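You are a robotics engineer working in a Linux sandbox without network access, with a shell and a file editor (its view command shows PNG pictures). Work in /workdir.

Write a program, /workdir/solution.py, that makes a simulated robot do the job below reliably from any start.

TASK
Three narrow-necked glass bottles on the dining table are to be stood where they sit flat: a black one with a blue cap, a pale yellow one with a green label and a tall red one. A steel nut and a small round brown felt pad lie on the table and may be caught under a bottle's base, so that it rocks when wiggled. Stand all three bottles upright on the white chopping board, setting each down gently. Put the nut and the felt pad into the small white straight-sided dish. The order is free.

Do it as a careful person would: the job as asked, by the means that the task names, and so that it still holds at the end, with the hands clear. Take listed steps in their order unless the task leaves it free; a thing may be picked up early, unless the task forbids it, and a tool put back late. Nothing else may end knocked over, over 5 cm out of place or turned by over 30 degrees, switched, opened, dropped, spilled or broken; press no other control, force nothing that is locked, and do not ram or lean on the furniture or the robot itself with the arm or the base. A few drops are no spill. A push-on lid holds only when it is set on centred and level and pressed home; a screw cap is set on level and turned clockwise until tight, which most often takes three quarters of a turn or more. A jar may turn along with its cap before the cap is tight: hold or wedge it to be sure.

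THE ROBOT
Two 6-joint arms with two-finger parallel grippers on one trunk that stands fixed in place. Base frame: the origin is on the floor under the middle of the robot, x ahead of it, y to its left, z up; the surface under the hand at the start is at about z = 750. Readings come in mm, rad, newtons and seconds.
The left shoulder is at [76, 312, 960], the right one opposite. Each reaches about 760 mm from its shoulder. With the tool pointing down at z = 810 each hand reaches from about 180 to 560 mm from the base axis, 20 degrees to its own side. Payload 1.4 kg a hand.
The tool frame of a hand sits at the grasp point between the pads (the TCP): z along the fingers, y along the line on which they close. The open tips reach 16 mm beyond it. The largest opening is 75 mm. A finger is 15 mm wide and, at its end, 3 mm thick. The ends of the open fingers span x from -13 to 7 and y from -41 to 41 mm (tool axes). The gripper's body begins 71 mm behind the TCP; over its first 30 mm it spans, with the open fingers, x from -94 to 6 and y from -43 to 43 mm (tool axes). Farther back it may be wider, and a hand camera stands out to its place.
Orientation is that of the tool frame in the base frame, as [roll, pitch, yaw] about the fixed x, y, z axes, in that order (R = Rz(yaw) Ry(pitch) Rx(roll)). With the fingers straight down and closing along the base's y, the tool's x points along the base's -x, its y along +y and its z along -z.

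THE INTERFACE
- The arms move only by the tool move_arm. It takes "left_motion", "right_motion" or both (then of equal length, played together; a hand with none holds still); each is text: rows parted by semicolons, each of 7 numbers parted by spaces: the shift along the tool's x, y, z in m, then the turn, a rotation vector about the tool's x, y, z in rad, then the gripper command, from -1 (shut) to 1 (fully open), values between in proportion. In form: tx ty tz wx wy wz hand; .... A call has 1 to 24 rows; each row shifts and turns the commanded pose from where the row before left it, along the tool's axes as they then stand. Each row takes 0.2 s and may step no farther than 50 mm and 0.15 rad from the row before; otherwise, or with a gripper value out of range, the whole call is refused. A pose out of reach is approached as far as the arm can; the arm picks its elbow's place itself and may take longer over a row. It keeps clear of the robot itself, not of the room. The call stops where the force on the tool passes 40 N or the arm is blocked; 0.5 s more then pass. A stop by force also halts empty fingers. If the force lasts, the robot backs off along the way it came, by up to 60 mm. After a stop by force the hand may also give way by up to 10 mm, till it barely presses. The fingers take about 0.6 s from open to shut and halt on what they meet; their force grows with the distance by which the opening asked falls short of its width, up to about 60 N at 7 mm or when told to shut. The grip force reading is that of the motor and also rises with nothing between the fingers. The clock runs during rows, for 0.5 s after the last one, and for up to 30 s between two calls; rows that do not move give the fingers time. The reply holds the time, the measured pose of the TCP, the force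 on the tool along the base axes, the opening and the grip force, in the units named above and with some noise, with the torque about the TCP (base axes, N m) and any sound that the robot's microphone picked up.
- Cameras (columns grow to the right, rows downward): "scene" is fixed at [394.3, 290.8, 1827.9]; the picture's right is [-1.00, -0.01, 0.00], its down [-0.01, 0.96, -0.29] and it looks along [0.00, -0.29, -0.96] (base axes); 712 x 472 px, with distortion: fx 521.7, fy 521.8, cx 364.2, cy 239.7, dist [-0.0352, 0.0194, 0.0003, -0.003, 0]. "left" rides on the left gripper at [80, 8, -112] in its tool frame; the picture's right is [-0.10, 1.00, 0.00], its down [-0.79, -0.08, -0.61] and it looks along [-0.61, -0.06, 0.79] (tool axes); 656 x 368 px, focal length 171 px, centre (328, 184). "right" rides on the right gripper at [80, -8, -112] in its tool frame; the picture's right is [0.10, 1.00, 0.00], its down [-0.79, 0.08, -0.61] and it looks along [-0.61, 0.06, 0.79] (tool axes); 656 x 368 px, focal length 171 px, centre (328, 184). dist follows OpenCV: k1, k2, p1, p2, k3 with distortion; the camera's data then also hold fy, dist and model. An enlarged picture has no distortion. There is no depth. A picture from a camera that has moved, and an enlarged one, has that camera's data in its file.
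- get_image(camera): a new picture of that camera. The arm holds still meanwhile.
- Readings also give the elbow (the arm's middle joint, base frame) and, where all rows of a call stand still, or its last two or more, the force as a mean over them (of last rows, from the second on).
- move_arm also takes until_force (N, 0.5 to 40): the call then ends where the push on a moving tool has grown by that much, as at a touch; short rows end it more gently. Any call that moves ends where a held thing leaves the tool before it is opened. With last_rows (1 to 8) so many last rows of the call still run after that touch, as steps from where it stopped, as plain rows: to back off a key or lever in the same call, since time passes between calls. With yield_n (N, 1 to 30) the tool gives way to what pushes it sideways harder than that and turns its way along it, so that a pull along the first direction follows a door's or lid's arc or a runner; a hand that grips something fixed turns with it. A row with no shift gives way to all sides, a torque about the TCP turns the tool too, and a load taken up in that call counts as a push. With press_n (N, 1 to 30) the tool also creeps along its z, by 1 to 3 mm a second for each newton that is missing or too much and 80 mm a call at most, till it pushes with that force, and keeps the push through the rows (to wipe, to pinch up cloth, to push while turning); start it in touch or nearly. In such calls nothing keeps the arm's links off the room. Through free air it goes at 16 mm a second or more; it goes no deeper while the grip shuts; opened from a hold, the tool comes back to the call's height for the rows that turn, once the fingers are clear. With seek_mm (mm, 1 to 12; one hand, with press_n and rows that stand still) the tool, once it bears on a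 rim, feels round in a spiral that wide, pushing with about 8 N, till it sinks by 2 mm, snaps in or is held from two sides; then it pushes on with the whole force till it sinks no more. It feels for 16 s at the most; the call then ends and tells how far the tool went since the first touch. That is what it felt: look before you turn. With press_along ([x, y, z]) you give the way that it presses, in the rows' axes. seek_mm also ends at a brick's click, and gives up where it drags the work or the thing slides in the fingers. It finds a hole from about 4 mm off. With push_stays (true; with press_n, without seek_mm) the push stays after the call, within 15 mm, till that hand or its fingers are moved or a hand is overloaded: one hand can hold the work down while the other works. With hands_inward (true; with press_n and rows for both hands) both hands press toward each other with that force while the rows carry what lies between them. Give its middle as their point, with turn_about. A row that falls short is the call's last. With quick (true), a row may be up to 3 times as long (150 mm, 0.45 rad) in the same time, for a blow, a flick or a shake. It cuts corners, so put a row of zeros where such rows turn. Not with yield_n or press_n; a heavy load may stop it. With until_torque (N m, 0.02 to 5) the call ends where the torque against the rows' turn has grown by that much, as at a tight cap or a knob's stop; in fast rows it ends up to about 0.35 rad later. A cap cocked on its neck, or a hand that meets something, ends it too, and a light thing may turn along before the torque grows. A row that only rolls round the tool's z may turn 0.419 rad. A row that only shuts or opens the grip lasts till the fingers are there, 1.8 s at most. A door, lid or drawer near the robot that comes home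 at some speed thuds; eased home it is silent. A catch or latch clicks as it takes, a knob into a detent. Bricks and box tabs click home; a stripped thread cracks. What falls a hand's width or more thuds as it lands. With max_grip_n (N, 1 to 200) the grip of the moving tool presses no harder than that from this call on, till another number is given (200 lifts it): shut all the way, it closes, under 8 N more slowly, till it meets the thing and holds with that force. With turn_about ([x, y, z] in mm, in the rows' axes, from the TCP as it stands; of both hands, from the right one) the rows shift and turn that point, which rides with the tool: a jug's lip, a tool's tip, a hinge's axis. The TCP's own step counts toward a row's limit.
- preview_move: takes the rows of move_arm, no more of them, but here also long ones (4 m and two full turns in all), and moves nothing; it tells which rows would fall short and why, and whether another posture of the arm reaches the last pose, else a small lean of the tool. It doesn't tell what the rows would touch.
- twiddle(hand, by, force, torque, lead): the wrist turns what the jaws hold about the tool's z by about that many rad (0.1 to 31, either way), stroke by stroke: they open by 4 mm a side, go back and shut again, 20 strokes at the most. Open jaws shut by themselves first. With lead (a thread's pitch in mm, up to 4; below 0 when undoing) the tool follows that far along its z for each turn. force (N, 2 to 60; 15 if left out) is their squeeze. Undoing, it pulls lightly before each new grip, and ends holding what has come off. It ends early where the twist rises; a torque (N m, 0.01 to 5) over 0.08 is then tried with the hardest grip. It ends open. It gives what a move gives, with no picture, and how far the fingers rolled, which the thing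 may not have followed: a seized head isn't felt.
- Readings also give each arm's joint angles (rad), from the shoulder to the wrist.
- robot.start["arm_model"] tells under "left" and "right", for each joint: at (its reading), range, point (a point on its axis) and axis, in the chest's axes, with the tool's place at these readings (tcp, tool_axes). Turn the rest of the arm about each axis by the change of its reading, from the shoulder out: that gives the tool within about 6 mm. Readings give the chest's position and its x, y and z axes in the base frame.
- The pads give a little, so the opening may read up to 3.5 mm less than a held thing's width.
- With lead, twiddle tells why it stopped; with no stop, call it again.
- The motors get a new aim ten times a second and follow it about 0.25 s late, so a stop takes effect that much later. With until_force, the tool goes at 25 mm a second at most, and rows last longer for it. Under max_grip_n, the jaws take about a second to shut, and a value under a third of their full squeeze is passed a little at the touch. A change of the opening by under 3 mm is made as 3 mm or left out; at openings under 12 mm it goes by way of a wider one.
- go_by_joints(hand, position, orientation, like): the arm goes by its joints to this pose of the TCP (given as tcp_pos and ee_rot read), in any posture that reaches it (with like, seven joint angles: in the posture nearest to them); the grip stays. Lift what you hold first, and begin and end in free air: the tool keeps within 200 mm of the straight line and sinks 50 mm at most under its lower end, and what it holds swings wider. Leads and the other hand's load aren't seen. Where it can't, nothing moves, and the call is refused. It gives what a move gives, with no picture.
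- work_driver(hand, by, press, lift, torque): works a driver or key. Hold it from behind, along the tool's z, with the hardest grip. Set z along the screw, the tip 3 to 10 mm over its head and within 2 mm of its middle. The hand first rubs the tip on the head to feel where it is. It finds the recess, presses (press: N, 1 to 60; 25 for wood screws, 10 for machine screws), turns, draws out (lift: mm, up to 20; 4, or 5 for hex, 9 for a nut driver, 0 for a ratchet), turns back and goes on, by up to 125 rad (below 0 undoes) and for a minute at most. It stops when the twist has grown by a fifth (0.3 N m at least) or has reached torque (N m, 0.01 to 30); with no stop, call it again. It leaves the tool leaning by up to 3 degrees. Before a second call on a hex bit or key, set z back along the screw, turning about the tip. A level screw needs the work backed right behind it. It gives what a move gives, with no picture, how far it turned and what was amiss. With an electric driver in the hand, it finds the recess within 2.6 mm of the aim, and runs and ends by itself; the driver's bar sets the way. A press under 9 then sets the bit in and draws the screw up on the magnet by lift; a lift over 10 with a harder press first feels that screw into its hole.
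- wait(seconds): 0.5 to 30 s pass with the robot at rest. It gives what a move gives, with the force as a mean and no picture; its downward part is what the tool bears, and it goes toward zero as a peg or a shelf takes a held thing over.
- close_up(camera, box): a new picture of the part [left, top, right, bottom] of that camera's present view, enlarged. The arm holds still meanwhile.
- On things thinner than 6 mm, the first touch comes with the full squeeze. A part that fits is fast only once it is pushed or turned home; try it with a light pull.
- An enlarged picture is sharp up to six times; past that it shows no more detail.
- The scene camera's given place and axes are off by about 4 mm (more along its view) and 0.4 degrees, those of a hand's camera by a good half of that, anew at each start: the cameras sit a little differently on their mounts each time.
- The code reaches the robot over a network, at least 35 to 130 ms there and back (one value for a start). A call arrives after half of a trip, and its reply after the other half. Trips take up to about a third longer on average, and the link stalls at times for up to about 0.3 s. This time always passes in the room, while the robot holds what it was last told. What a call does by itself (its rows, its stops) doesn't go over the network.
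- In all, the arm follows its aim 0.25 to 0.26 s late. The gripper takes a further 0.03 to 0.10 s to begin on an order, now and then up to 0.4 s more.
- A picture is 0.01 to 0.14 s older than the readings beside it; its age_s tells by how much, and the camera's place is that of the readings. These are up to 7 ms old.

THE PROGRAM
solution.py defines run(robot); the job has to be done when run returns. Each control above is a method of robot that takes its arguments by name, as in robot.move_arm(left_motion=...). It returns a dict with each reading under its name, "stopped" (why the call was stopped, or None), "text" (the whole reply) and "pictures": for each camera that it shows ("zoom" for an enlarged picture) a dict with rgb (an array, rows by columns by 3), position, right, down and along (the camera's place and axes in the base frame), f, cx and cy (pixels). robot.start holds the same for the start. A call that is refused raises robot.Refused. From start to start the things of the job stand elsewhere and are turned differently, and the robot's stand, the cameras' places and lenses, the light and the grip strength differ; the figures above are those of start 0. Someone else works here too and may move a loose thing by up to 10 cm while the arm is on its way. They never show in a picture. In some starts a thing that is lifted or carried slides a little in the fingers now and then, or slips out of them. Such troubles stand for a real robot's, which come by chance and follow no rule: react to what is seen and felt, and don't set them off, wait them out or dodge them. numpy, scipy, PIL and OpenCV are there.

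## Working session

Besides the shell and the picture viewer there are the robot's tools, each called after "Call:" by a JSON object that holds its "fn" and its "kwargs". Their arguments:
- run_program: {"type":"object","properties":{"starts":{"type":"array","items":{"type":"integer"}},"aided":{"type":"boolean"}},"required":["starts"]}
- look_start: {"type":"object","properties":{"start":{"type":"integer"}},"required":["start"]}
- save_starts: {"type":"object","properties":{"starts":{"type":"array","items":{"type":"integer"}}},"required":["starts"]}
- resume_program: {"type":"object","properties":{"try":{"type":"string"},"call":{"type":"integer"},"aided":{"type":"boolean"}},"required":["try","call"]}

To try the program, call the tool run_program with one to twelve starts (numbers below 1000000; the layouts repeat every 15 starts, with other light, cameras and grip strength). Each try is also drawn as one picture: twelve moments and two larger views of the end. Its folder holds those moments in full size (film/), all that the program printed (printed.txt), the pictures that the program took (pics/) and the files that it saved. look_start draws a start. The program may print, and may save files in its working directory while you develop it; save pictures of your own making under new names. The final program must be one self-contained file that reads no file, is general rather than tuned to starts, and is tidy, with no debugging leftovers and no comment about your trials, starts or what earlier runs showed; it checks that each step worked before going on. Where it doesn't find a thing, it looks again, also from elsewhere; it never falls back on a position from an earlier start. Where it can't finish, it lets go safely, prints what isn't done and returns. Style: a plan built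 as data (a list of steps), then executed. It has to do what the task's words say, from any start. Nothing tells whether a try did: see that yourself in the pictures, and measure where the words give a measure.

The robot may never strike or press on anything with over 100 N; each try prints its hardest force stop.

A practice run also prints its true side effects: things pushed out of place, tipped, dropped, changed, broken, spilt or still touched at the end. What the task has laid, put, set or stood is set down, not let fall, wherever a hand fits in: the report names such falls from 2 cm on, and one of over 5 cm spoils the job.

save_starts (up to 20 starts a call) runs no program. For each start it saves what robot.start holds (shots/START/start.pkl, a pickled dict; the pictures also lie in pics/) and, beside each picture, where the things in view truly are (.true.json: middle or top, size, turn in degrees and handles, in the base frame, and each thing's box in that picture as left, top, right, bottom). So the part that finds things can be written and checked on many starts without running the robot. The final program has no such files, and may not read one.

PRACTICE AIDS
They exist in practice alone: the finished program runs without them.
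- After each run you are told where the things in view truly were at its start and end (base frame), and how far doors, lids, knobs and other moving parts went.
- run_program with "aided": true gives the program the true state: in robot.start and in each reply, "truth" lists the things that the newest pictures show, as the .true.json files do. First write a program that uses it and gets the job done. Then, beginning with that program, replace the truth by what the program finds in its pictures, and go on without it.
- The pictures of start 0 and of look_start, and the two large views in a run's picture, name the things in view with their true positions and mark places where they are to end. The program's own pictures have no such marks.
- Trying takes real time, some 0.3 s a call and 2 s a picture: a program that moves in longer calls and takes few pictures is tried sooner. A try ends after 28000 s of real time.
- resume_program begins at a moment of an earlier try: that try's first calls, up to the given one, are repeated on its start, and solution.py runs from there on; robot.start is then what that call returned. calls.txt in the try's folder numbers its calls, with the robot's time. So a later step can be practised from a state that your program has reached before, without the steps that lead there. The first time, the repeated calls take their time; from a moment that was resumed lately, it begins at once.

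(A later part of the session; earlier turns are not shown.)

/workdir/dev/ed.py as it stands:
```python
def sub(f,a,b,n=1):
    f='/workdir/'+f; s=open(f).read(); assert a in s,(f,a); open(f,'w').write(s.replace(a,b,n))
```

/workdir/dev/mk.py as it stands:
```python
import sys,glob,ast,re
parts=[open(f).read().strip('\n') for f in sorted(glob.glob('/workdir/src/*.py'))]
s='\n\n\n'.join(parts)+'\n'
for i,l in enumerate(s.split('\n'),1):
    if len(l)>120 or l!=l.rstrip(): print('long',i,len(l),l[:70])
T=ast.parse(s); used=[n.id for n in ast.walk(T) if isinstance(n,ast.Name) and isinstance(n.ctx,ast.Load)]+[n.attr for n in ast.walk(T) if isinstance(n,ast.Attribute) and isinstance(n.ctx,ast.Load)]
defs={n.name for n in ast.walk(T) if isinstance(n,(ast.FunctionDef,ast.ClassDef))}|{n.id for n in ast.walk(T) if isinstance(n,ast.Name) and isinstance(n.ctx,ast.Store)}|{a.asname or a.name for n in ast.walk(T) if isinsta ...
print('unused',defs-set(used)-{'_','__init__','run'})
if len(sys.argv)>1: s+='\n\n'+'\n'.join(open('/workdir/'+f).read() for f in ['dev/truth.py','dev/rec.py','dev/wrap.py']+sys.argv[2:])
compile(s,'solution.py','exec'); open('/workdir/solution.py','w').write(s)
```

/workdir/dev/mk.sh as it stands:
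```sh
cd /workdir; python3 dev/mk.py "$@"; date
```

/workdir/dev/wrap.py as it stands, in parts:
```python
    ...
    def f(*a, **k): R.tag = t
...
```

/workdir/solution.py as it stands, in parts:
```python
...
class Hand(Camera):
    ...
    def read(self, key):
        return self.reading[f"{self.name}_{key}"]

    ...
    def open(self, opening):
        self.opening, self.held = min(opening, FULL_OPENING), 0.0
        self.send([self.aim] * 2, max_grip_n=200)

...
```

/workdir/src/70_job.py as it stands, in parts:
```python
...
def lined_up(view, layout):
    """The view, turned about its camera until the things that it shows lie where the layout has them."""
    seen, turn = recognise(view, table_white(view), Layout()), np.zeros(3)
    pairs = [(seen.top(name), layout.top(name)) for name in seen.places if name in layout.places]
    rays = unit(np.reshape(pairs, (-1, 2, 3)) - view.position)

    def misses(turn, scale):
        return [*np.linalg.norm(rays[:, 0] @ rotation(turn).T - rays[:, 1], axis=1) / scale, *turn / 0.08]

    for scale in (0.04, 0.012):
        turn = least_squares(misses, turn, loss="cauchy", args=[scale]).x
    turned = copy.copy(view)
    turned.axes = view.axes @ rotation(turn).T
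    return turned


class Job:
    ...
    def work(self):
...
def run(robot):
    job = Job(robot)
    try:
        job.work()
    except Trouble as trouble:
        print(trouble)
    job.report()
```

Call:
{"fn": "run_program", "kwargs": {"starts": [211,207,201,202,213,208], "aided": true}}

```text
start 211: the program ran to its end; ended at 299 s after 258 calls; force stops 0; side effects: none; picture: runs/023_start211/film.png
truly, at the start (base frame, mm): soy sauce bottle middle [414.0, 216.0, 835.0], turned 47.0 degrees; chopping board middle [633.0, 58.0, 755.0], turned 3.0 degrees; steel nut middle [328.0, 60.0, 753.0], turned 49.0 degrees; ramekin middle [312.0, -130.0, 773.0], turned -10.0 degrees; salad dressing bottle middle [330.0, -327.0, 845.0], turned -176.0 degrees; felt pad middle [488.0, -301.0, 752.0], turned -66.0 degrees; rosehip syrup bottle middle [553.0, 230.0, 875.0], turned 31.0 degrees; used cereal bowl middle [600.0, 400.0, 780.0], turned -90.0 degrees
truly, at the end (base frame, mm): soy sauce bottle middle [548.0, 94.0, 846.0], turned 37.0 degrees; chopping board middle [633.0, 58.0, 755.0], turned 3.0 degrees; steel nut middle [308.0, -128.0, 761.0], turned 31.0 degrees; ramekin middle [312.0, -130.0, 773.0], turned -10.0 degrees; salad dressing bottle middle [583.0, 19.0, 856.0], turned -137.0 degrees; felt pad middle [306.0, -131.0, 756.0], turned -32.0 degrees; rosehip syrup bottle middle [645.0, 97.0, 886.0], turned 20.0 degrees
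Done: the bottles stand on the board, and the nut and the felt pad lie in the dish.

start 207: the program ran to its end; ended at 315 s after 259 calls; force stops 0; side effects: none; picture: runs/023_start207/film.png
truly, at the start (base frame, mm): soy sauce bottle middle [515.0, 223.0, 835.0], turned 150.0 degrees; chopping board middle [590.0, -80.0, 755.0], turned -90.0 degrees; steel nut middle [418.0, 147.0, 753.0], turned 84.0 degrees; ramekin middle [405.0, -11.0, 773.0], turned -66.0 degrees; salad dressing bottle middle [327.0, -260.0, 845.0], turned 73.0 degrees; felt pad middle [303.0, -149.0, 752.0], turned 48.0 degrees; rosehip syrup bottle middle [523.0, 132.0, 875.0], turned 21.0 degrees; used cereal bowl middle [600.0, 350.0, 780.0], turned -90.0 degrees
truly, at the end (base frame, mm): soy sauce bottle middle [553.0, 1.0, 846.0], turned 128.0 degrees; chopping board middle [590.0, -80.0, 755.0], turned -90.0 degrees; steel nut middle [401.0, -12.0, 761.0], turned 69.0 degrees; ramekin middle [405.0, -11.0, 773.0], turned -66.0 degrees; salad dressing bottle middle [552.0, -116.0, 856.0], turned 98.0 degrees; felt pad middle [401.0, -13.0, 756.0], turned 39.0 degrees; rosehip syrup bottle middle [634.0, -47.0, 886.0], turned 10.0 degrees
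Done: the bottles stand on the board, and the nut and the felt pad lie in the dish.

start 201: the program ran to its end; ended at 352 s after 287 calls; force stops 0; side effects: none; picture: runs/023_start201/film.png
truly, at the start (base frame, mm): soy sauce bottle middle [303.0, 114.0, 835.0], turned 169.0 degrees; chopping board middle [575.0, -137.0, 755.0], turned -96.0 degrees; steel nut middle [425.0, 90.0, 753.0], turned -158.0 degrees; ramekin middle [346.0, -26.0, 773.0], turned -130.0 degrees; salad dressing bottle middle [339.0, -297.0, 845.0], turned -144.0 degrees; felt pad middle [369.0, -212.0, 752.0], turned 156.0 degrees; rosehip syrup bottle middle [503.0, 180.0, 875.0], turned -155.0 degrees; used cereal bowl middle [600.0, 400.0, 780.0], turned -90.0 degrees; egg cup middle [600.0, -450.0, 776.0], turned -90.0 degrees
truly, at the end (base frame, mm): soy sauce bottle middle [545.0, -53.0, 846.0], turned 135.0 degrees; chopping board middle [575.0, -137.0, 755.0], turned -96.0 degrees; steel nut middle [348.0, -27.0, 761.0], turned 111.0 degrees; ramekin middle [346.0, -26.0, 773.0], turned -130.0 degrees; salad dressing bottle middle [532.0, -167.0, 856.0], turned -124.0 degrees; felt pad middle [343.0, -29.0, 756.0], turned -159.0 degrees; rosehip syrup bottle middle [624.0, -105.0, 886.0], turned 162.0 degrees
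nut: the nut is not where it was seen
nut: the nut is not where it was seen
Done: the bottles stand on the board, and the nut and the felt pad lie in the dish.

start 202: the program ran to its end; ended at 358 s after 290 calls; force stops 0; side effects: none; picture: runs/023_start202/film.png
truly, at the start (base frame, mm): soy sauce bottle middle [288.0, 222.0, 835.0], turned 125.0 degrees; chopping board middle [586.0, -7.0, 755.0], turned -85.0 degrees; steel nut middle [415.0, 263.0, 753.0], turned 127.0 degrees; ramekin middle [390.0, 53.0, 773.0], turned -115.0 degrees; salad dressing bottle middle [513.0, -271.0, 845.0], turned 51.0 degrees; felt pad middle [394.0, -36.0, 752.0], turned 79.0 degrees; rosehip syrup bottle middle [524.0, 311.0, 875.0], turned -72.0 degrees; used cereal bowl middle [600.0, 450.0, 780.0], turned -90.0 degrees
truly, at the end (base frame, mm): soy sauce bottle middle [545.0, 17.0, 846.0], turned 142.0 degrees; chopping board middle [586.0, -7.0, 755.0], turned -85.0 degrees; steel nut middle [388.0, 55.0, 761.0], turned 95.0 degrees; ramekin middle [390.0, 53.0, 773.0], turned -115.0 degrees; salad dressing bottle middle [598.0, -56.0, 856.0], turned 72.0 degrees; felt pad middle [388.0, 57.0, 756.0], turned 162.0 degrees; rosehip syrup bottle middle [615.0, 77.0, 886.0], turned -95.0 degrees
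black bottle: the right hand lost its grip
Done: the bottles stand on the board, and the nut and the felt pad lie in the dish.

start 213: the program ran to its end; ended at 258 s after 221 calls; force stops 0; side effects: none; picture: runs/023_start213/film.png
truly, at the start (base frame, mm): soy sauce bottle middle [389.0, 112.0, 835.0], turned -10.0 degrees; chopping board middle [590.0, 20.0, 755.0], turned -90.0 degrees; steel nut middle [300.0, 114.0, 753.0], turned 23.0 degrees; ramekin middle [381.0, 0.0, 773.0], turned -92.0 degrees; salad dressing bottle middle [506.0, -171.0, 845.0], turned -106.0 degrees; felt pad middle [358.0, -158.0, 752.0], turned -160.0 degrees; rosehip syrup bottle middle [596.0, 283.0, 875.0], turned 117.0 degrees; used cereal bowl middle [600.0, 450.0, 780.0], turned -90.0 degrees
truly, at the end (base frame, mm): soy sauce bottle middle [565.0, 45.0, 846.0], turned -7.0 degrees; chopping board middle [590.0, 20.0, 755.0], turned -90.0 degrees; steel nut middle [375.0, 2.0, 759.0], turned -24.0 degrees; ramekin middle [381.0, 0.0, 773.0], turned -92.0 degrees; salad dressing bottle middle [595.0, -23.0, 856.0], turned -95.0 degrees; felt pad middle [386.0, -10.0, 756.0], turned 99.0 degrees; rosehip syrup bottle middle [641.0, 100.0, 886.0], turned 100.0 degrees
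felt pad: the right hand lost its grip
Done: the bottles stand on the board, and the nut and the felt pad lie in the dish.

start 208: the program ran to its end; ended at 349 s after 293 calls; force stops 0; side effects: none; picture: runs/023_start208/film.png
truly, at the start (base frame, mm): soy sauce bottle middle [354.0, 91.0, 835.0], turned 149.0 degrees; chopping board middle [619.0, 1.0, 755.0], turned 85.0 degrees; steel nut middle [323.0, 16.0, 753.0], turned 35.0 degrees; ramekin middle [339.0, -58.0, 773.0], turned 15.0 degrees; salad dressing bottle middle [347.0, -168.0, 845.0], turned 133.0 degrees; felt pad middle [495.0, -237.0, 752.0], turned 9.0 degrees; rosehip syrup bottle middle [610.0, 239.0, 875.0], turned 39.0 degrees; used cereal bowl middle [600.0, 400.0, 780.0], turned -90.0 degrees
truly, at the end (base frame, mm): soy sauce bottle middle [580.0, 45.0, 846.0], turned 160.0 degrees; chopping board middle [619.0, 1.0, 755.0], turned 85.0 degrees; steel nut middle [338.0, -58.0, 761.0], turned 15.0 degrees; ramekin middle [339.0, -58.0, 773.0], turned 15.0 degrees; salad dressing bottle middle [568.0, -66.0, 856.0], turned 156.0 degrees; felt pad middle [339.0, -64.0, 756.0], turned 42.0 degrees; rosehip syrup bottle middle [664.0, -9.0, 886.0], turned 18.0 degrees
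black bottle: the right hand lost its grip
nut: the nut is not where it was seen
Done: the bottles stand on the board, and the nut and the felt pad lie in the dish.
```

```bash
cd /workdir; for s in 211 207 201 202 213 208; do echo "--$s"; grep "BLIND\|SEARCH\|PRINT\|STOP\|SOUND" runs/023_start$s/log.txt | uniq | cut -c1-130; grep -m1 SURVEY runs/023_start$s/log.txt | cut -c1-130; done; for s in 202 208 213; do grep -B6 -A4 "PRINT.*lost" runs/023_start$s/log.txt | cut -c1-150; echo; done
```

```text
--211
BLIND ['nut', 'yellow bottle']
SEARCH {'nut', 'yellow bottle'}
BLIND ['nut', 'yellow bottle']
PRINT Done: the bottles stand on the board, and the nut and the felt pad lie in the dish.
 48 SURVEY dis [ 310 -129]2 bla [412 216]2 yel [ 326 -318]10 red [551 229]3 fel [ 485 -301]3 nut [329  59]1 board (array([632.,  5
--207
BLIND ['dish', 'yellow bottle']
SEARCH {'yellow bottle', 'dish'}
BLIND ['dish', 'yellow bottle']
PRINT Done: the bottles stand on the board, and the nut and the felt pad lie in the dish.
 56 SURVEY dis [400 -20]10 bla [514 224]1 yel [ 323 -262]5 red [522 132]1 fel [ 302 -150]1 nut [417 147]1 board (array([592., -84.
--201
BLIND ['felt pad', 'black bottle']
SEARCH {'felt pad', 'black bottle'}
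BLIND ['felt pad', 'black bottle']
PRINT nut: the nut is not where it was seen
BLIND ['felt pad', 'black bottle']
PRINT nut: the nut is not where it was seen
BLIND ['felt pad', 'black bottle']
PRINT Done: the bottles stand on the board, and the nut and the felt pad lie in the dish.
 46 SURVEY dis [342 -30]5 bla [301 113]2 yel [ 336 -301]5 red [500 177]4 fel [ 366 -225]14 nut [421  87]5 board (array([ 572., -14
--202
BLIND ['dish', 'yellow bottle']
SEARCH {'yellow bottle', 'dish'}
   STOP 79 stopped in row 6 (right hand): the held thing left the tool; the commanded pose is now the measured one
PRINT black bottle: the right hand lost its grip
BLIND ['dish', 'yellow bottle']
PRINT Done: the bottles stand on the board, and the nut and the felt pad lie in the dish.
 61 SURVEY dis [389  50]3 bla [291 224]3 yel [ 511 -270]3 red [528 313]4 fel [396 -35]2 nut [417 266]3 board (array([588.,  -8.]),
--213
BLIND ['dish', 'yellow bottle']
SEARCH {'yellow bottle', 'dish'}
BLIND ['dish', 'yellow bottle']
   STOP 176 stopped in row 11 (right hand): the held thing left the tool; the commanded pose is now the measured one
PRINT felt pad: the right hand lost its grip
BLIND ['dish', 'yellow bottle']
PRINT Done: the bottles stand on the board, and the nut and the felt pad lie in the dish.
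 35 SURVEY dis [381   7]7 bla [389 115]3 yel [ 504 -167]5 red [595 285]3 fel [ 358 -154]4 nut [300 117]3 board (array([592.,  20.]
--208
BLIND ['felt pad', 'black bottle']
SEARCH {'felt pad', 'black bottle'}
   STOP 43 stopped in row 3 (right hand): the held thing left the tool; the commanded pose is now the measured one
PRINT black bottle: the right hand lost its grip
BLIND ['felt pad', 'black bottle']
SEARCH {'black bottle'}
BLIND ['felt pad', 'black bottle']
PRINT nut: the nut is not where it was seen
BLIND ['felt pad', 'black bottle']
PRINT Done: the bottles stand on the board, and the nut and the felt pad lie in the dish.
 29 SURVEY dis [339 -57]1 bla [353  84]7 yel [ 347 -167]1 red [608 237]3 fel [ 484 -238]11 nut [323  16]0 board (array([620.,   0.
 71 sight cap 0.99 miss [ 3.  -3.3 -0.5] rel [-14.5  -1.9  -8.7] off [  6   7  20  21 -37   7] | [288 222 750 920] t0
 71 at        [282.7 221.3 903.3] e [ 0.7 -0.9 -0.2] w 0.0 0.2 op 74.9 | [288 222 750 920] t0
 72 shut      [283.5 222.7 905.3] e [1.5 0.4 1.9] w 0.0 -0.3 op 30.2 | [287 222 750 921] t1
 75 taken     [284.4 226.4 912.9] e [0.8 3.5 2.8] w 4.5 4.5 op 30.2 | [288 225 754 925] t1
 78 sl 0 0.73 foot 771 [284.3 223.6 926.8] e [ 1.9  1.6 -0.6] w 3.6 3.6 op 30.2 | [287 224 770 940] t1
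   STOP 79 stopped in row 6 (right hand): the held thing left the tool; the commanded pose is now the measured one
PRINT black bottle: the right hand lost its grip
 80 TROUBLE   [362.7 206.6 959.2] e [0. 0. 0.] w 0.0 0.0 op 0.0 | [313 212 750 920] t0
 80 to open   [362.7 206.6 959.2] e [0. 0. 0.] w 0.0 0.0 op 0.0 | [313 212 750 920] t0
 81 opened    [362.4 206.7 959.2] e [-0.3  0.1  0. ] w 0.0 0.0 op 74.9 | [313 212 750 920] t0
 82 backed    [324.7 145.7 989.3] e [ 0.9  1.1 -2.6] w 0.0 -0.2 op 74.9 | [313 212 750 920] t0

 36 sight cap 0.99 miss [-4.5 -3.5 -1.2] rel [-17.7   1.1  33.5] off [-13   6   7  37  -4  22] | [354  91 750 920] t0
 39 sight cap 1.00 miss [-1.6 -2.9 -1.5] rel [-13.4  -0.5  -8.4] off [ -6  -4  16  39 -10  26] | [354  91 750 920] t0
 39 at        [347.   86.  904.4] e [-0.1 -0.1  0.5] w 0.0 0.1 op 74.9 | [354  91 750 920] t0
 40 shut      [347.2  86.  904.7] e [ 0.1 -0.1  0.8] w 0.0 0.2 op 30.7 | [355  90 750 920] t1
 42 taken     [347.6  84.3 908.3] e [ 0.5 -1.7 -1.3] w 4.6 4.6 op 30.7 | [353  89 751 922] t1
   STOP 43 stopped in row 3 (right hand): the held thing left the tool; the commanded pose is now the measured one
PRINT black bottle: the right hand lost its grip
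 44 TROUBLE   [356.5 100.3 965.9] e [-0. -0.  0.] w 0.0 0.0 op 0.0 | [353  91 750 920] t0
 44 to open   [356.5 100.3 965.9] e [-0. -0.  0.] w 0.0 0.0 op 0.0 | [353  91 750 920] t0
 45 opened    [356.9 100.  965.7] e [ 0.4 -0.3 -0.2] w 0.0 0.2 op 74.9 | [353  91 750 920] t0
 46 backed    [311.4  42.1 997.8] e [-1.2  0.9  0.7] w 0.0 -0.0 op 74.9 | [353  91 750 920] t0

168 sight sma 0.69 miss [-0.2 -1.   0. ] rel [-1.   0.  29.5] off [ -6 -10  -1  32   9  36] | [ 358 -158  750  754] t0
171 touched   [ 354.3 -155.2  769.4] e [ 0.  -0.3 11.4] w 0.0 -7.5 op 50.1 | [ 358 -158  750  754] t0
173 sight sma 0.59 miss [ 1.  -0.4 -2.5] rel [ 1.3 -0.1 12.6] off [ -5   4 -11  28  10  36] | [ 358 -158  750  754] t0
173 at        [ 356.4 -153.8  766.5] e [ 0.  -0.3 11.4] w 0.0 -7.5 op 50.1 | [ 358 -158  750  754] t0
174 shut      [ 356.7 -152.8  766.7] e [ 0.3  0.7 11.6] w 0.0 -7.5 op 21.0 | [ 358 -157  750  754] t0
   STOP 176 stopped in row 11 (right hand): the held thing left the tool; the commanded pose is now the measured one
PRINT felt pad: the right hand lost its grip
177 TROUBLE   [375.1   2.5 822.5] e [ 0. -0. -0.] w 0.0 -0.1 op 0.0 | [386 -10 754 758] t180
177 to open   [375.1   2.5 822.5] e [ 0. -0. -0.] w 0.0 -0.1 op 0.0 | [386 -10 754 758] t180
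178 opened    [374.9   2.6 822.6] e [-0.2  0.1  0.1] w 0.0 -0.1 op 28.1 | [386 -10 754 758] t180
179 backed    [375.    1.8 889.1] e [ 0.  -0.9 -3.5] w 0.0 0.5 op 28.1 | [386 -10 754 758] t180
```

```bash
cd /workdir; python3 - <<'EOF'
exec(open('/workdir/dev/ed.py').read())
sub('src/70_job.py','''        job.work()
    except Trouble as trouble:''','''        job.work()
    except (Trouble, robot.Refused) as trouble:''')
EOF
sh dev/mk.sh; wc -l solution.py; grep -n -i "truth\|pickle\|open(\"\|log(" solution.py | grep -v "np.log"; cp solution.py dev/good_v2.py
```

```text
unused set()
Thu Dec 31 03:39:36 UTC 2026
1538 solution.py
```

Call:
{"fn": "run_program", "kwargs": {"starts": [300,301,302,303,304,305,306,307,308,309,310,311]}}

```text
start 300: the program ran to its end; ended at 229 s after 211 calls; force stops 0; side effects: none; picture: runs/024_start300/film.png
truly, at the start (base frame, mm): soy sauce bottle middle [423.0, 269.0, 835.0], turned -45.0 degrees; chopping board middle [582.0, 63.0, 755.0], turned 85.0 degrees; steel nut middle [398.0, -16.0, 753.0], turned 4.0 degrees; ramekin middle [325.0, 73.0, 773.0], turned -121.0 degrees; salad dressing bottle middle [411.0, -239.0, 845.0], turned -138.0 degrees; felt pad middle [506.0, -228.0, 752.0], turned -155.0 degrees; rosehip syrup bottle middle [586.0, 278.0, 875.0], turned 102.0 degrees; used cereal bowl middle [600.0, 400.0, 780.0], turned -90.0 degrees
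truly, at the end (base frame, mm): soy sauce bottle middle [540.0, 97.0, 846.0], turned -63.0 degrees; chopping board middle [582.0, 63.0, 755.0], turned 85.0 degrees; steel nut middle [320.0, 77.0, 761.0], turned 53.0 degrees; ramekin middle [325.0, 73.0, 773.0], turned -120.0 degrees; salad dressing bottle middle [539.0, -6.0, 856.0], turned -117.0 degrees; felt pad middle [324.0, 68.0, 756.0], turned -109.0 degrees; rosehip syrup bottle middle [626.0, 102.0, 886.0], turned 85.0 degrees
Done: the bottles stand on the board, and the nut and the felt pad lie in the dish.

start 301: the program ran to its end; ended at 285 s after 265 calls; force stops 0; side effects: none; picture: runs/024_start301/film.png
truly, at the start (base frame, mm): soy sauce bottle middle [414.0, 216.0, 835.0], turned 46.0 degrees; chopping board middle [633.0, 58.0, 755.0], turned 3.0 degrees; steel nut middle [328.0, 60.0, 753.0], turned 49.0 degrees; ramekin middle [312.0, -130.0, 773.0], turned -10.0 degrees; salad dressing bottle middle [330.0, -327.0, 845.0], turned -176.0 degrees; felt pad middle [488.0, -301.0, 752.0], turned -66.0 degrees; rosehip syrup bottle middle [553.0, 230.0, 875.0], turned 31.0 degrees; used cereal bowl middle [600.0, 400.0, 780.0], turned -90.0 degrees
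truly, at the end (base frame, mm): soy sauce bottle middle [546.0, 89.0, 846.0], turned 38.0 degrees; chopping board middle [633.0, 58.0, 755.0], turned 3.0 degrees; steel nut middle [305.0, -121.0, 759.0], turned 25.0 degrees; ramekin middle [312.0, -131.0, 773.0], turned -10.0 degrees; salad dressing bottle middle [579.0, 13.0, 856.0], turned -169.0 degrees; felt pad middle [310.0, -136.0, 756.0], turned -31.0 degrees; rosehip syrup bottle middle [646.0, 100.0, 886.0], turned -8.0 degrees
yellow bottle: the left hand lost its grip
red bottle: the left hand lost its grip
Done: the bottles stand on the board, and the nut and the felt pad lie in the dish.

start 302: the program ran to its end; ended at 217 s after 202 calls; force stops 0; side effects: none; picture: runs/024_start302/film.png
truly, at the start (base frame, mm): soy sauce bottle middle [404.0, 244.0, 835.0], turned 100.0 degrees; chopping board middle [590.0, -30.0, 755.0], turned -90.0 degrees; steel nut middle [277.0, 132.0, 753.0], turned 101.0 degrees; ramekin middle [395.0, 31.0, 773.0], turned -24.0 degrees; salad dressing bottle middle [389.0, -339.0, 845.0], turned 61.0 degrees; felt pad middle [400.0, -110.0, 752.0], turned -23.0 degrees; rosehip syrup bottle middle [505.0, 256.0, 875.0], turned 96.0 degrees; used cereal bowl middle [600.0, 400.0, 780.0], turned -90.0 degrees
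truly, at the end (base frame, mm): soy sauce bottle middle [549.0, 57.0, 846.0], turned 82.0 degrees; chopping board middle [590.0, -30.0, 755.0], turned -90.0 degrees; steel nut middle [391.0, 35.0, 761.0], turned 99.0 degrees; ramekin middle [395.0, 31.0, 773.0], turned -24.0 degrees; salad dressing bottle middle [550.0, -60.0, 856.0], turned 94.0 degrees; felt pad middle [392.0, 27.0, 756.0], turned -7.0 degrees; rosehip syrup bottle middle [633.0, 13.0, 886.0], turned 74.0 degrees
Done: the bottles stand on the board, and the nut and the felt pad lie in the dish.

start 303: the program ran to its end; ended at 241 s after 225 calls; force stops 0; side effects: none; picture: runs/024_start303/film.png
truly, at the start (base frame, mm): soy sauce bottle middle [389.0, 112.0, 835.0], turned -10.0 degrees; chopping board middle [590.0, 20.0, 755.0], turned -90.0 degrees; steel nut middle [300.0, 114.0, 753.0], turned 23.0 degrees; ramekin middle [381.0, 0.0, 773.0], turned -92.0 degrees; salad dressing bottle middle [506.0, -171.0, 845.0], turned -106.0 degrees; felt pad middle [358.0, -158.0, 752.0], turned -160.0 degrees; rosehip syrup bottle middle [596.0, 283.0, 875.0], turned 117.0 degrees
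truly, at the end (base frame, mm): soy sauce bottle middle [571.0, 57.0, 846.0], turned -7.0 degrees; chopping board middle [590.0, 20.0, 755.0], turned -90.0 degrees; steel nut middle [380.0, 8.0, 760.0], turned 0.0 degrees; ramekin middle [381.0, 0.0, 773.0], turned -92.0 degrees; salad dressing bottle middle [599.0, -21.0, 856.0], turned -96.0 degrees; felt pad middle [376.0, -5.0, 756.0], turned -142.0 degrees; rosehip syrup bottle middle [641.0, 105.0, 886.0], turned 99.0 degrees
nut: the nut is not where it was seen
Done: the bottles stand on the board, and the nut and the felt pad lie in the dish.

start 304: the program ran to its end; ended at 248 s after 223 calls; force stops 0; side effects: none; picture: runs/024_start304/film.png
truly, at the start (base frame, mm): soy sauce bottle middle [396.0, 112.0, 835.0], turned -47.0 degrees; chopping board middle [590.0, -30.0, 755.0], turned -90.0 degrees; steel nut middle [508.0, 188.0, 753.0], turned -43.0 degrees; ramekin middle [300.0, -60.0, 773.0], turned 66.0 degrees; salad dressing bottle middle [472.0, -316.0, 845.0], turned -125.0 degrees; felt pad middle [285.0, -195.0, 752.0], turned -43.0 degrees; rosehip syrup bottle middle [596.0, 231.0, 875.0], turned 151.0 degrees; used cereal bowl middle [600.0, 400.0, 780.0], turned -90.0 degrees
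truly, at the end (base frame, mm): soy sauce bottle middle [552.0, 54.0, 846.0], turned -44.0 degrees; chopping board middle [590.0, -30.0, 755.0], turned -90.0 degrees; steel nut middle [295.0, -57.0, 761.0], turned -130.0 degrees; ramekin middle [300.0, -60.0, 773.0], turned 66.0 degrees; salad dressing bottle middle [551.0, -62.0, 856.0], turned -96.0 degrees; felt pad middle [295.0, -63.0, 756.0], turned 18.0 degrees; rosehip syrup bottle middle [632.0, 4.0, 886.0], turned 132.0 degrees
felt pad: the felt pad is not where it was seen
Done: the bottles stand on the board, and the nut and the felt pad lie in the dish.

start 305: the program ran to its end; ended at 289 s after 252 calls; force stops 0; side effects: none; picture: runs/024_start305/film.png
truly, at the start (base frame, mm): soy sauce bottle middle [342.0, 70.0, 835.0], turned -180.0 degrees; chopping board middle [590.0, -80.0, 755.0], turned -90.0 degrees; steel nut middle [323.0, 169.0, 753.0], turned 43.0 degrees; ramekin middle [297.0, -146.0, 773.0], turned 167.0 degrees; salad dressing bottle middle [487.0, -390.0, 845.0], turned 154.0 degrees; felt pad middle [343.0, -302.0, 752.0], turned -94.0 degrees; rosehip syrup bottle middle [712.0, 180.0, 875.0], turned -117.0 degrees
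truly, at the end (base frame, mm): soy sauce bottle middle [557.0, -18.0, 846.0], turned -142.0 degrees; chopping board middle [590.0, -80.0, 755.0], turned -90.0 degrees; steel nut middle [297.0, -143.0, 761.0], turned 4.0 degrees; ramekin middle [297.0, -146.0, 773.0], turned 167.0 degrees; salad dressing bottle middle [549.0, -107.0, 856.0], turned -173.0 degrees; felt pad middle [294.0, -150.0, 756.0], turned -45.0 degrees; rosehip syrup bottle middle [626.0, 3.0, 886.0], turned -166.0 degrees
red bottle: the left hand lost its grip
black bottle: the left hand lost its grip
Done: the bottles stand on the board, and the nut and the felt pad lie in the dish.

start 306: the program ran to its end; ended at 243 s after 203 calls; force stops 0; side effects: none; picture: runs/024_start306/film.png
truly, at the start (base frame, mm): soy sauce bottle middle [303.0, 114.0, 835.0], turned 169.0 degrees; chopping board middle [575.0, -137.0, 755.0], turned -96.0 degrees; steel nut middle [425.0, 90.0, 753.0], turned -158.0 degrees; ramekin middle [346.0, -26.0, 773.0], turned -130.0 degrees; salad dressing bottle middle [339.0, -297.0, 845.0], turned -144.0 degrees; felt pad middle [369.0, -212.0, 752.0], turned 156.0 degrees; rosehip syrup bottle middle [503.0, 180.0, 875.0], turned -155.0 degrees
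truly, at the end (base frame, mm): soy sauce bottle middle [622.0, -130.0, 846.0], turned 126.0 degrees; chopping board middle [575.0, -137.0, 755.0], turned -96.0 degrees; steel nut middle [343.0, -22.0, 761.0], turned -178.0 degrees; ramekin middle [346.0, -26.0, 773.0], turned -130.0 degrees; salad dressing bottle middle [534.0, -166.0, 856.0], turned -123.0 degrees; felt pad middle [343.0, -28.0, 756.0], turned -145.0 degrees; rosehip syrup bottle middle [540.0, -69.0, 886.0], turned -176.0 degrees
Done: the bottles stand on the board, and the nut and the felt pad lie in the dish.

start 307: the program ran to its end; ended at 240 s after 220 calls; force stops 0; side effects: none; picture: runs/024_start307/film.png
truly, at the start (base frame, mm): soy sauce bottle middle [288.0, 222.0, 835.0], turned 125.0 degrees; chopping board middle [586.0, -7.0, 755.0], turned -85.0 degrees; steel nut middle [415.0, 263.0, 753.0], turned 127.0 degrees; ramekin middle [390.0, 53.0, 773.0], turned -115.0 degrees; salad dressing bottle middle [513.0, -271.0, 845.0], turned 51.0 degrees; felt pad middle [394.0, -36.0, 752.0], turned 79.0 degrees; rosehip syrup bottle middle [524.0, 311.0, 875.0], turned -72.0 degrees
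truly, at the end (base frame, mm): soy sauce bottle middle [548.0, 71.0, 846.0], turned 96.0 degrees; chopping board middle [586.0, -7.0, 755.0], turned -85.0 degrees; steel nut middle [386.0, 58.0, 761.0], turned 88.0 degrees; ramekin middle [390.0, 53.0, 773.0], turned -115.0 degrees; salad dressing bottle middle [557.0, -61.0, 856.0], turned 74.0 degrees; felt pad middle [390.0, 56.0, 756.0], turned 162.0 degrees; rosehip syrup bottle middle [627.0, 14.0, 886.0], turned -100.0 degrees
Done: the bottles stand on the board, and the nut and the felt pad lie in the dish.

start 308: the program ran to its end; ended at 247 s after 224 calls; force stops 0; side effects: none; picture: runs/024_start308/film.png
truly, at the start (base frame, mm): soy sauce bottle middle [301.0, 165.0, 835.0], turned 91.0 degrees; chopping board middle [579.0, 25.0, 755.0], turned -91.0 degrees; steel nut middle [413.0, 296.0, 753.0], turned -90.0 degrees; ramekin middle [353.0, 68.0, 773.0], turned 62.0 degrees; salad dressing bottle middle [369.0, -60.0, 845.0], turned -9.0 degrees; felt pad middle [353.0, -257.0, 752.0], turned 67.0 degrees; rosehip syrup bottle middle [546.0, 246.0, 875.0], turned -99.0 degrees
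truly, at the end (base frame, mm): soy sauce bottle middle [623.0, 44.0, 846.0], turned 60.0 degrees; chopping board middle [579.0, 25.0, 755.0], turned -91.0 degrees; steel nut middle [343.0, 68.0, 761.0], turned -128.0 degrees; ramekin middle [353.0, 68.0, 773.0], turned 62.0 degrees; salad dressing bottle middle [512.0, -18.0, 856.0], turned 7.0 degrees; felt pad middle [350.0, 63.0, 756.0], turned 86.0 degrees; rosehip syrup bottle middle [532.0, 86.0, 886.0], turned -116.0 degrees
felt pad: the felt pad is not where it was seen
Done: the bottles stand on the board, and the nut and the felt pad lie in the dish.

start 309: the program ran to its end; ended at 246 s after 218 calls; force stops 0; side effects: none; picture: runs/024_start309/film.png
truly, at the start (base frame, mm): soy sauce bottle middle [311.0, 90.0, 835.0], turned 6.0 degrees; chopping board middle [576.0, 24.0, 755.0], turned 87.0 degrees; steel nut middle [377.0, 68.0, 753.0], turned 142.0 degrees; ramekin middle [387.0, -82.0, 773.0], turned 131.0 degrees; salad dressing bottle middle [427.0, -306.0, 845.0], turned -125.0 degrees; felt pad middle [306.0, -96.0, 752.0], turned 58.0 degrees; rosehip syrup bottle middle [455.0, 275.0, 875.0], turned 24.0 degrees
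truly, at the end (base frame, mm): soy sauce bottle middle [538.0, -38.0, 846.0], turned -24.0 degrees; chopping board middle [576.0, 24.0, 755.0], turned 87.0 degrees; steel nut middle [383.0, -80.0, 761.0], turned 127.0 degrees; ramekin middle [387.0, -82.0, 773.0], turned 130.0 degrees; salad dressing bottle middle [622.0, -64.0, 856.0], turned -100.0 degrees; felt pad middle [381.0, -76.0, 756.0], turned 157.0 degrees; rosehip syrup bottle middle [545.0, 48.0, 886.0], turned 1.0 degrees
Done: the bottles stand on the board, and the nut and the felt pad lie in the dish.

start 310: the program ran to its end; ended at 233 s after 203 calls; force stops 0; side effects: none; picture: runs/024_start310/film.png
truly, at the start (base frame, mm): soy sauce bottle middle [442.0, 110.0, 835.0], turned 25.0 degrees; chopping board middle [590.0, 20.0, 755.0], turned -90.0 degrees; steel nut middle [340.0, 116.0, 753.0], turned 70.0 degrees; ramekin middle [425.0, -88.0, 773.0], turned 71.0 degrees; salad dressing bottle middle [297.0, -215.0, 845.0], turned -123.0 degrees; felt pad middle [450.0, -256.0, 752.0], turned -94.0 degrees; rosehip syrup bottle middle [717.0, 272.0, 875.0], turned -41.0 degrees; used cereal bowl middle [600.0, 450.0, 780.0], turned -90.0 degrees
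truly, at the end (base frame, mm): soy sauce bottle middle [552.0, 54.0, 846.0], turned 24.0 degrees; chopping board middle [590.0, 20.0, 755.0], turned -90.0 degrees; steel nut middle [426.0, -89.0, 761.0], turned 59.0 degrees; ramekin middle [425.0, -88.0, 773.0], turned 71.0 degrees; salad dressing bottle middle [586.0, -25.0, 856.0], turned -74.0 degrees; felt pad middle [422.0, -86.0, 756.0], turned -71.0 degrees; rosehip syrup bottle middle [626.0, 103.0, 886.0], turned -58.0 degrees
Done: the bottles stand on the board, and the nut and the felt pad lie in the dish.

start 311: the program ran to its end; ended at 252 s after 233 calls; force stops 0; side effects: none; picture: runs/024_start311/film.png
truly, at the start (base frame, mm): soy sauce bottle middle [467.0, 206.0, 835.0], turned 153.0 degrees; chopping board middle [629.0, -37.0, 755.0], turned -98.0 degrees; steel nut middle [457.0, -62.0, 753.0], turned -90.0 degrees; ramekin middle [383.0, -42.0, 773.0], turned 69.0 degrees; salad dressing bottle middle [326.0, -307.0, 845.0], turned -74.0 degrees; felt pad middle [530.0, -255.0, 752.0], turned 119.0 degrees; rosehip syrup bottle middle [663.0, 194.0, 875.0], turned 70.0 degrees; used cereal bowl middle [600.0, 350.0, 780.0], turned -90.0 degrees
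truly, at the end (base frame, mm): soy sauce bottle middle [676.0, -20.0, 846.0], turned 127.0 degrees; chopping board middle [629.0, -37.0, 755.0], turned -98.0 degrees; ramekin middle [383.0, -42.0, 773.0], turned 69.0 degrees; salad dressing bottle middle [576.0, -61.0, 856.0], turned -42.0 degrees; felt pad middle [385.0, -37.0, 761.0], turned -152.0 degrees; rosehip syrup bottle middle [598.0, 39.0, 886.0], turned 54.0 degrees
Done: the bottles stand on the board, and the nut and the felt pad lie in the dish.
```

```bash
cd /workdir; ls runs/024_start311/film | tail -4; python3 - <<'EOF'
import cv2,glob,numpy as np,json,os
ims=[]
for s in range(300,312):
    fs=sorted(glob.glob(f'/workdir/runs/024_start{s}/pics/*.png'))
    # last hand close-up
    last=[f for f in fs if 'zoom' in f and json.load(open(f[:-4]+'.json'))['position'][2]<1300][-1]
    im=cv2.imread(last); h,w=im.shape[:2]; im=cv2.resize(im[:,w//2-h//2:w//2+h//2],(240,240)); cv2.putText(im,str(s),(3,14),0,.5,(0,255,0),1); ims.append(im)
cv2.imwrite('/workdir/m0.png',np.vstack([np.hstack(ims[:6]),np.hstack(ims[6:])]))
EOF
```

```text
08_165s.png
09_196s.png
10_226s.png
11_252s.png
```

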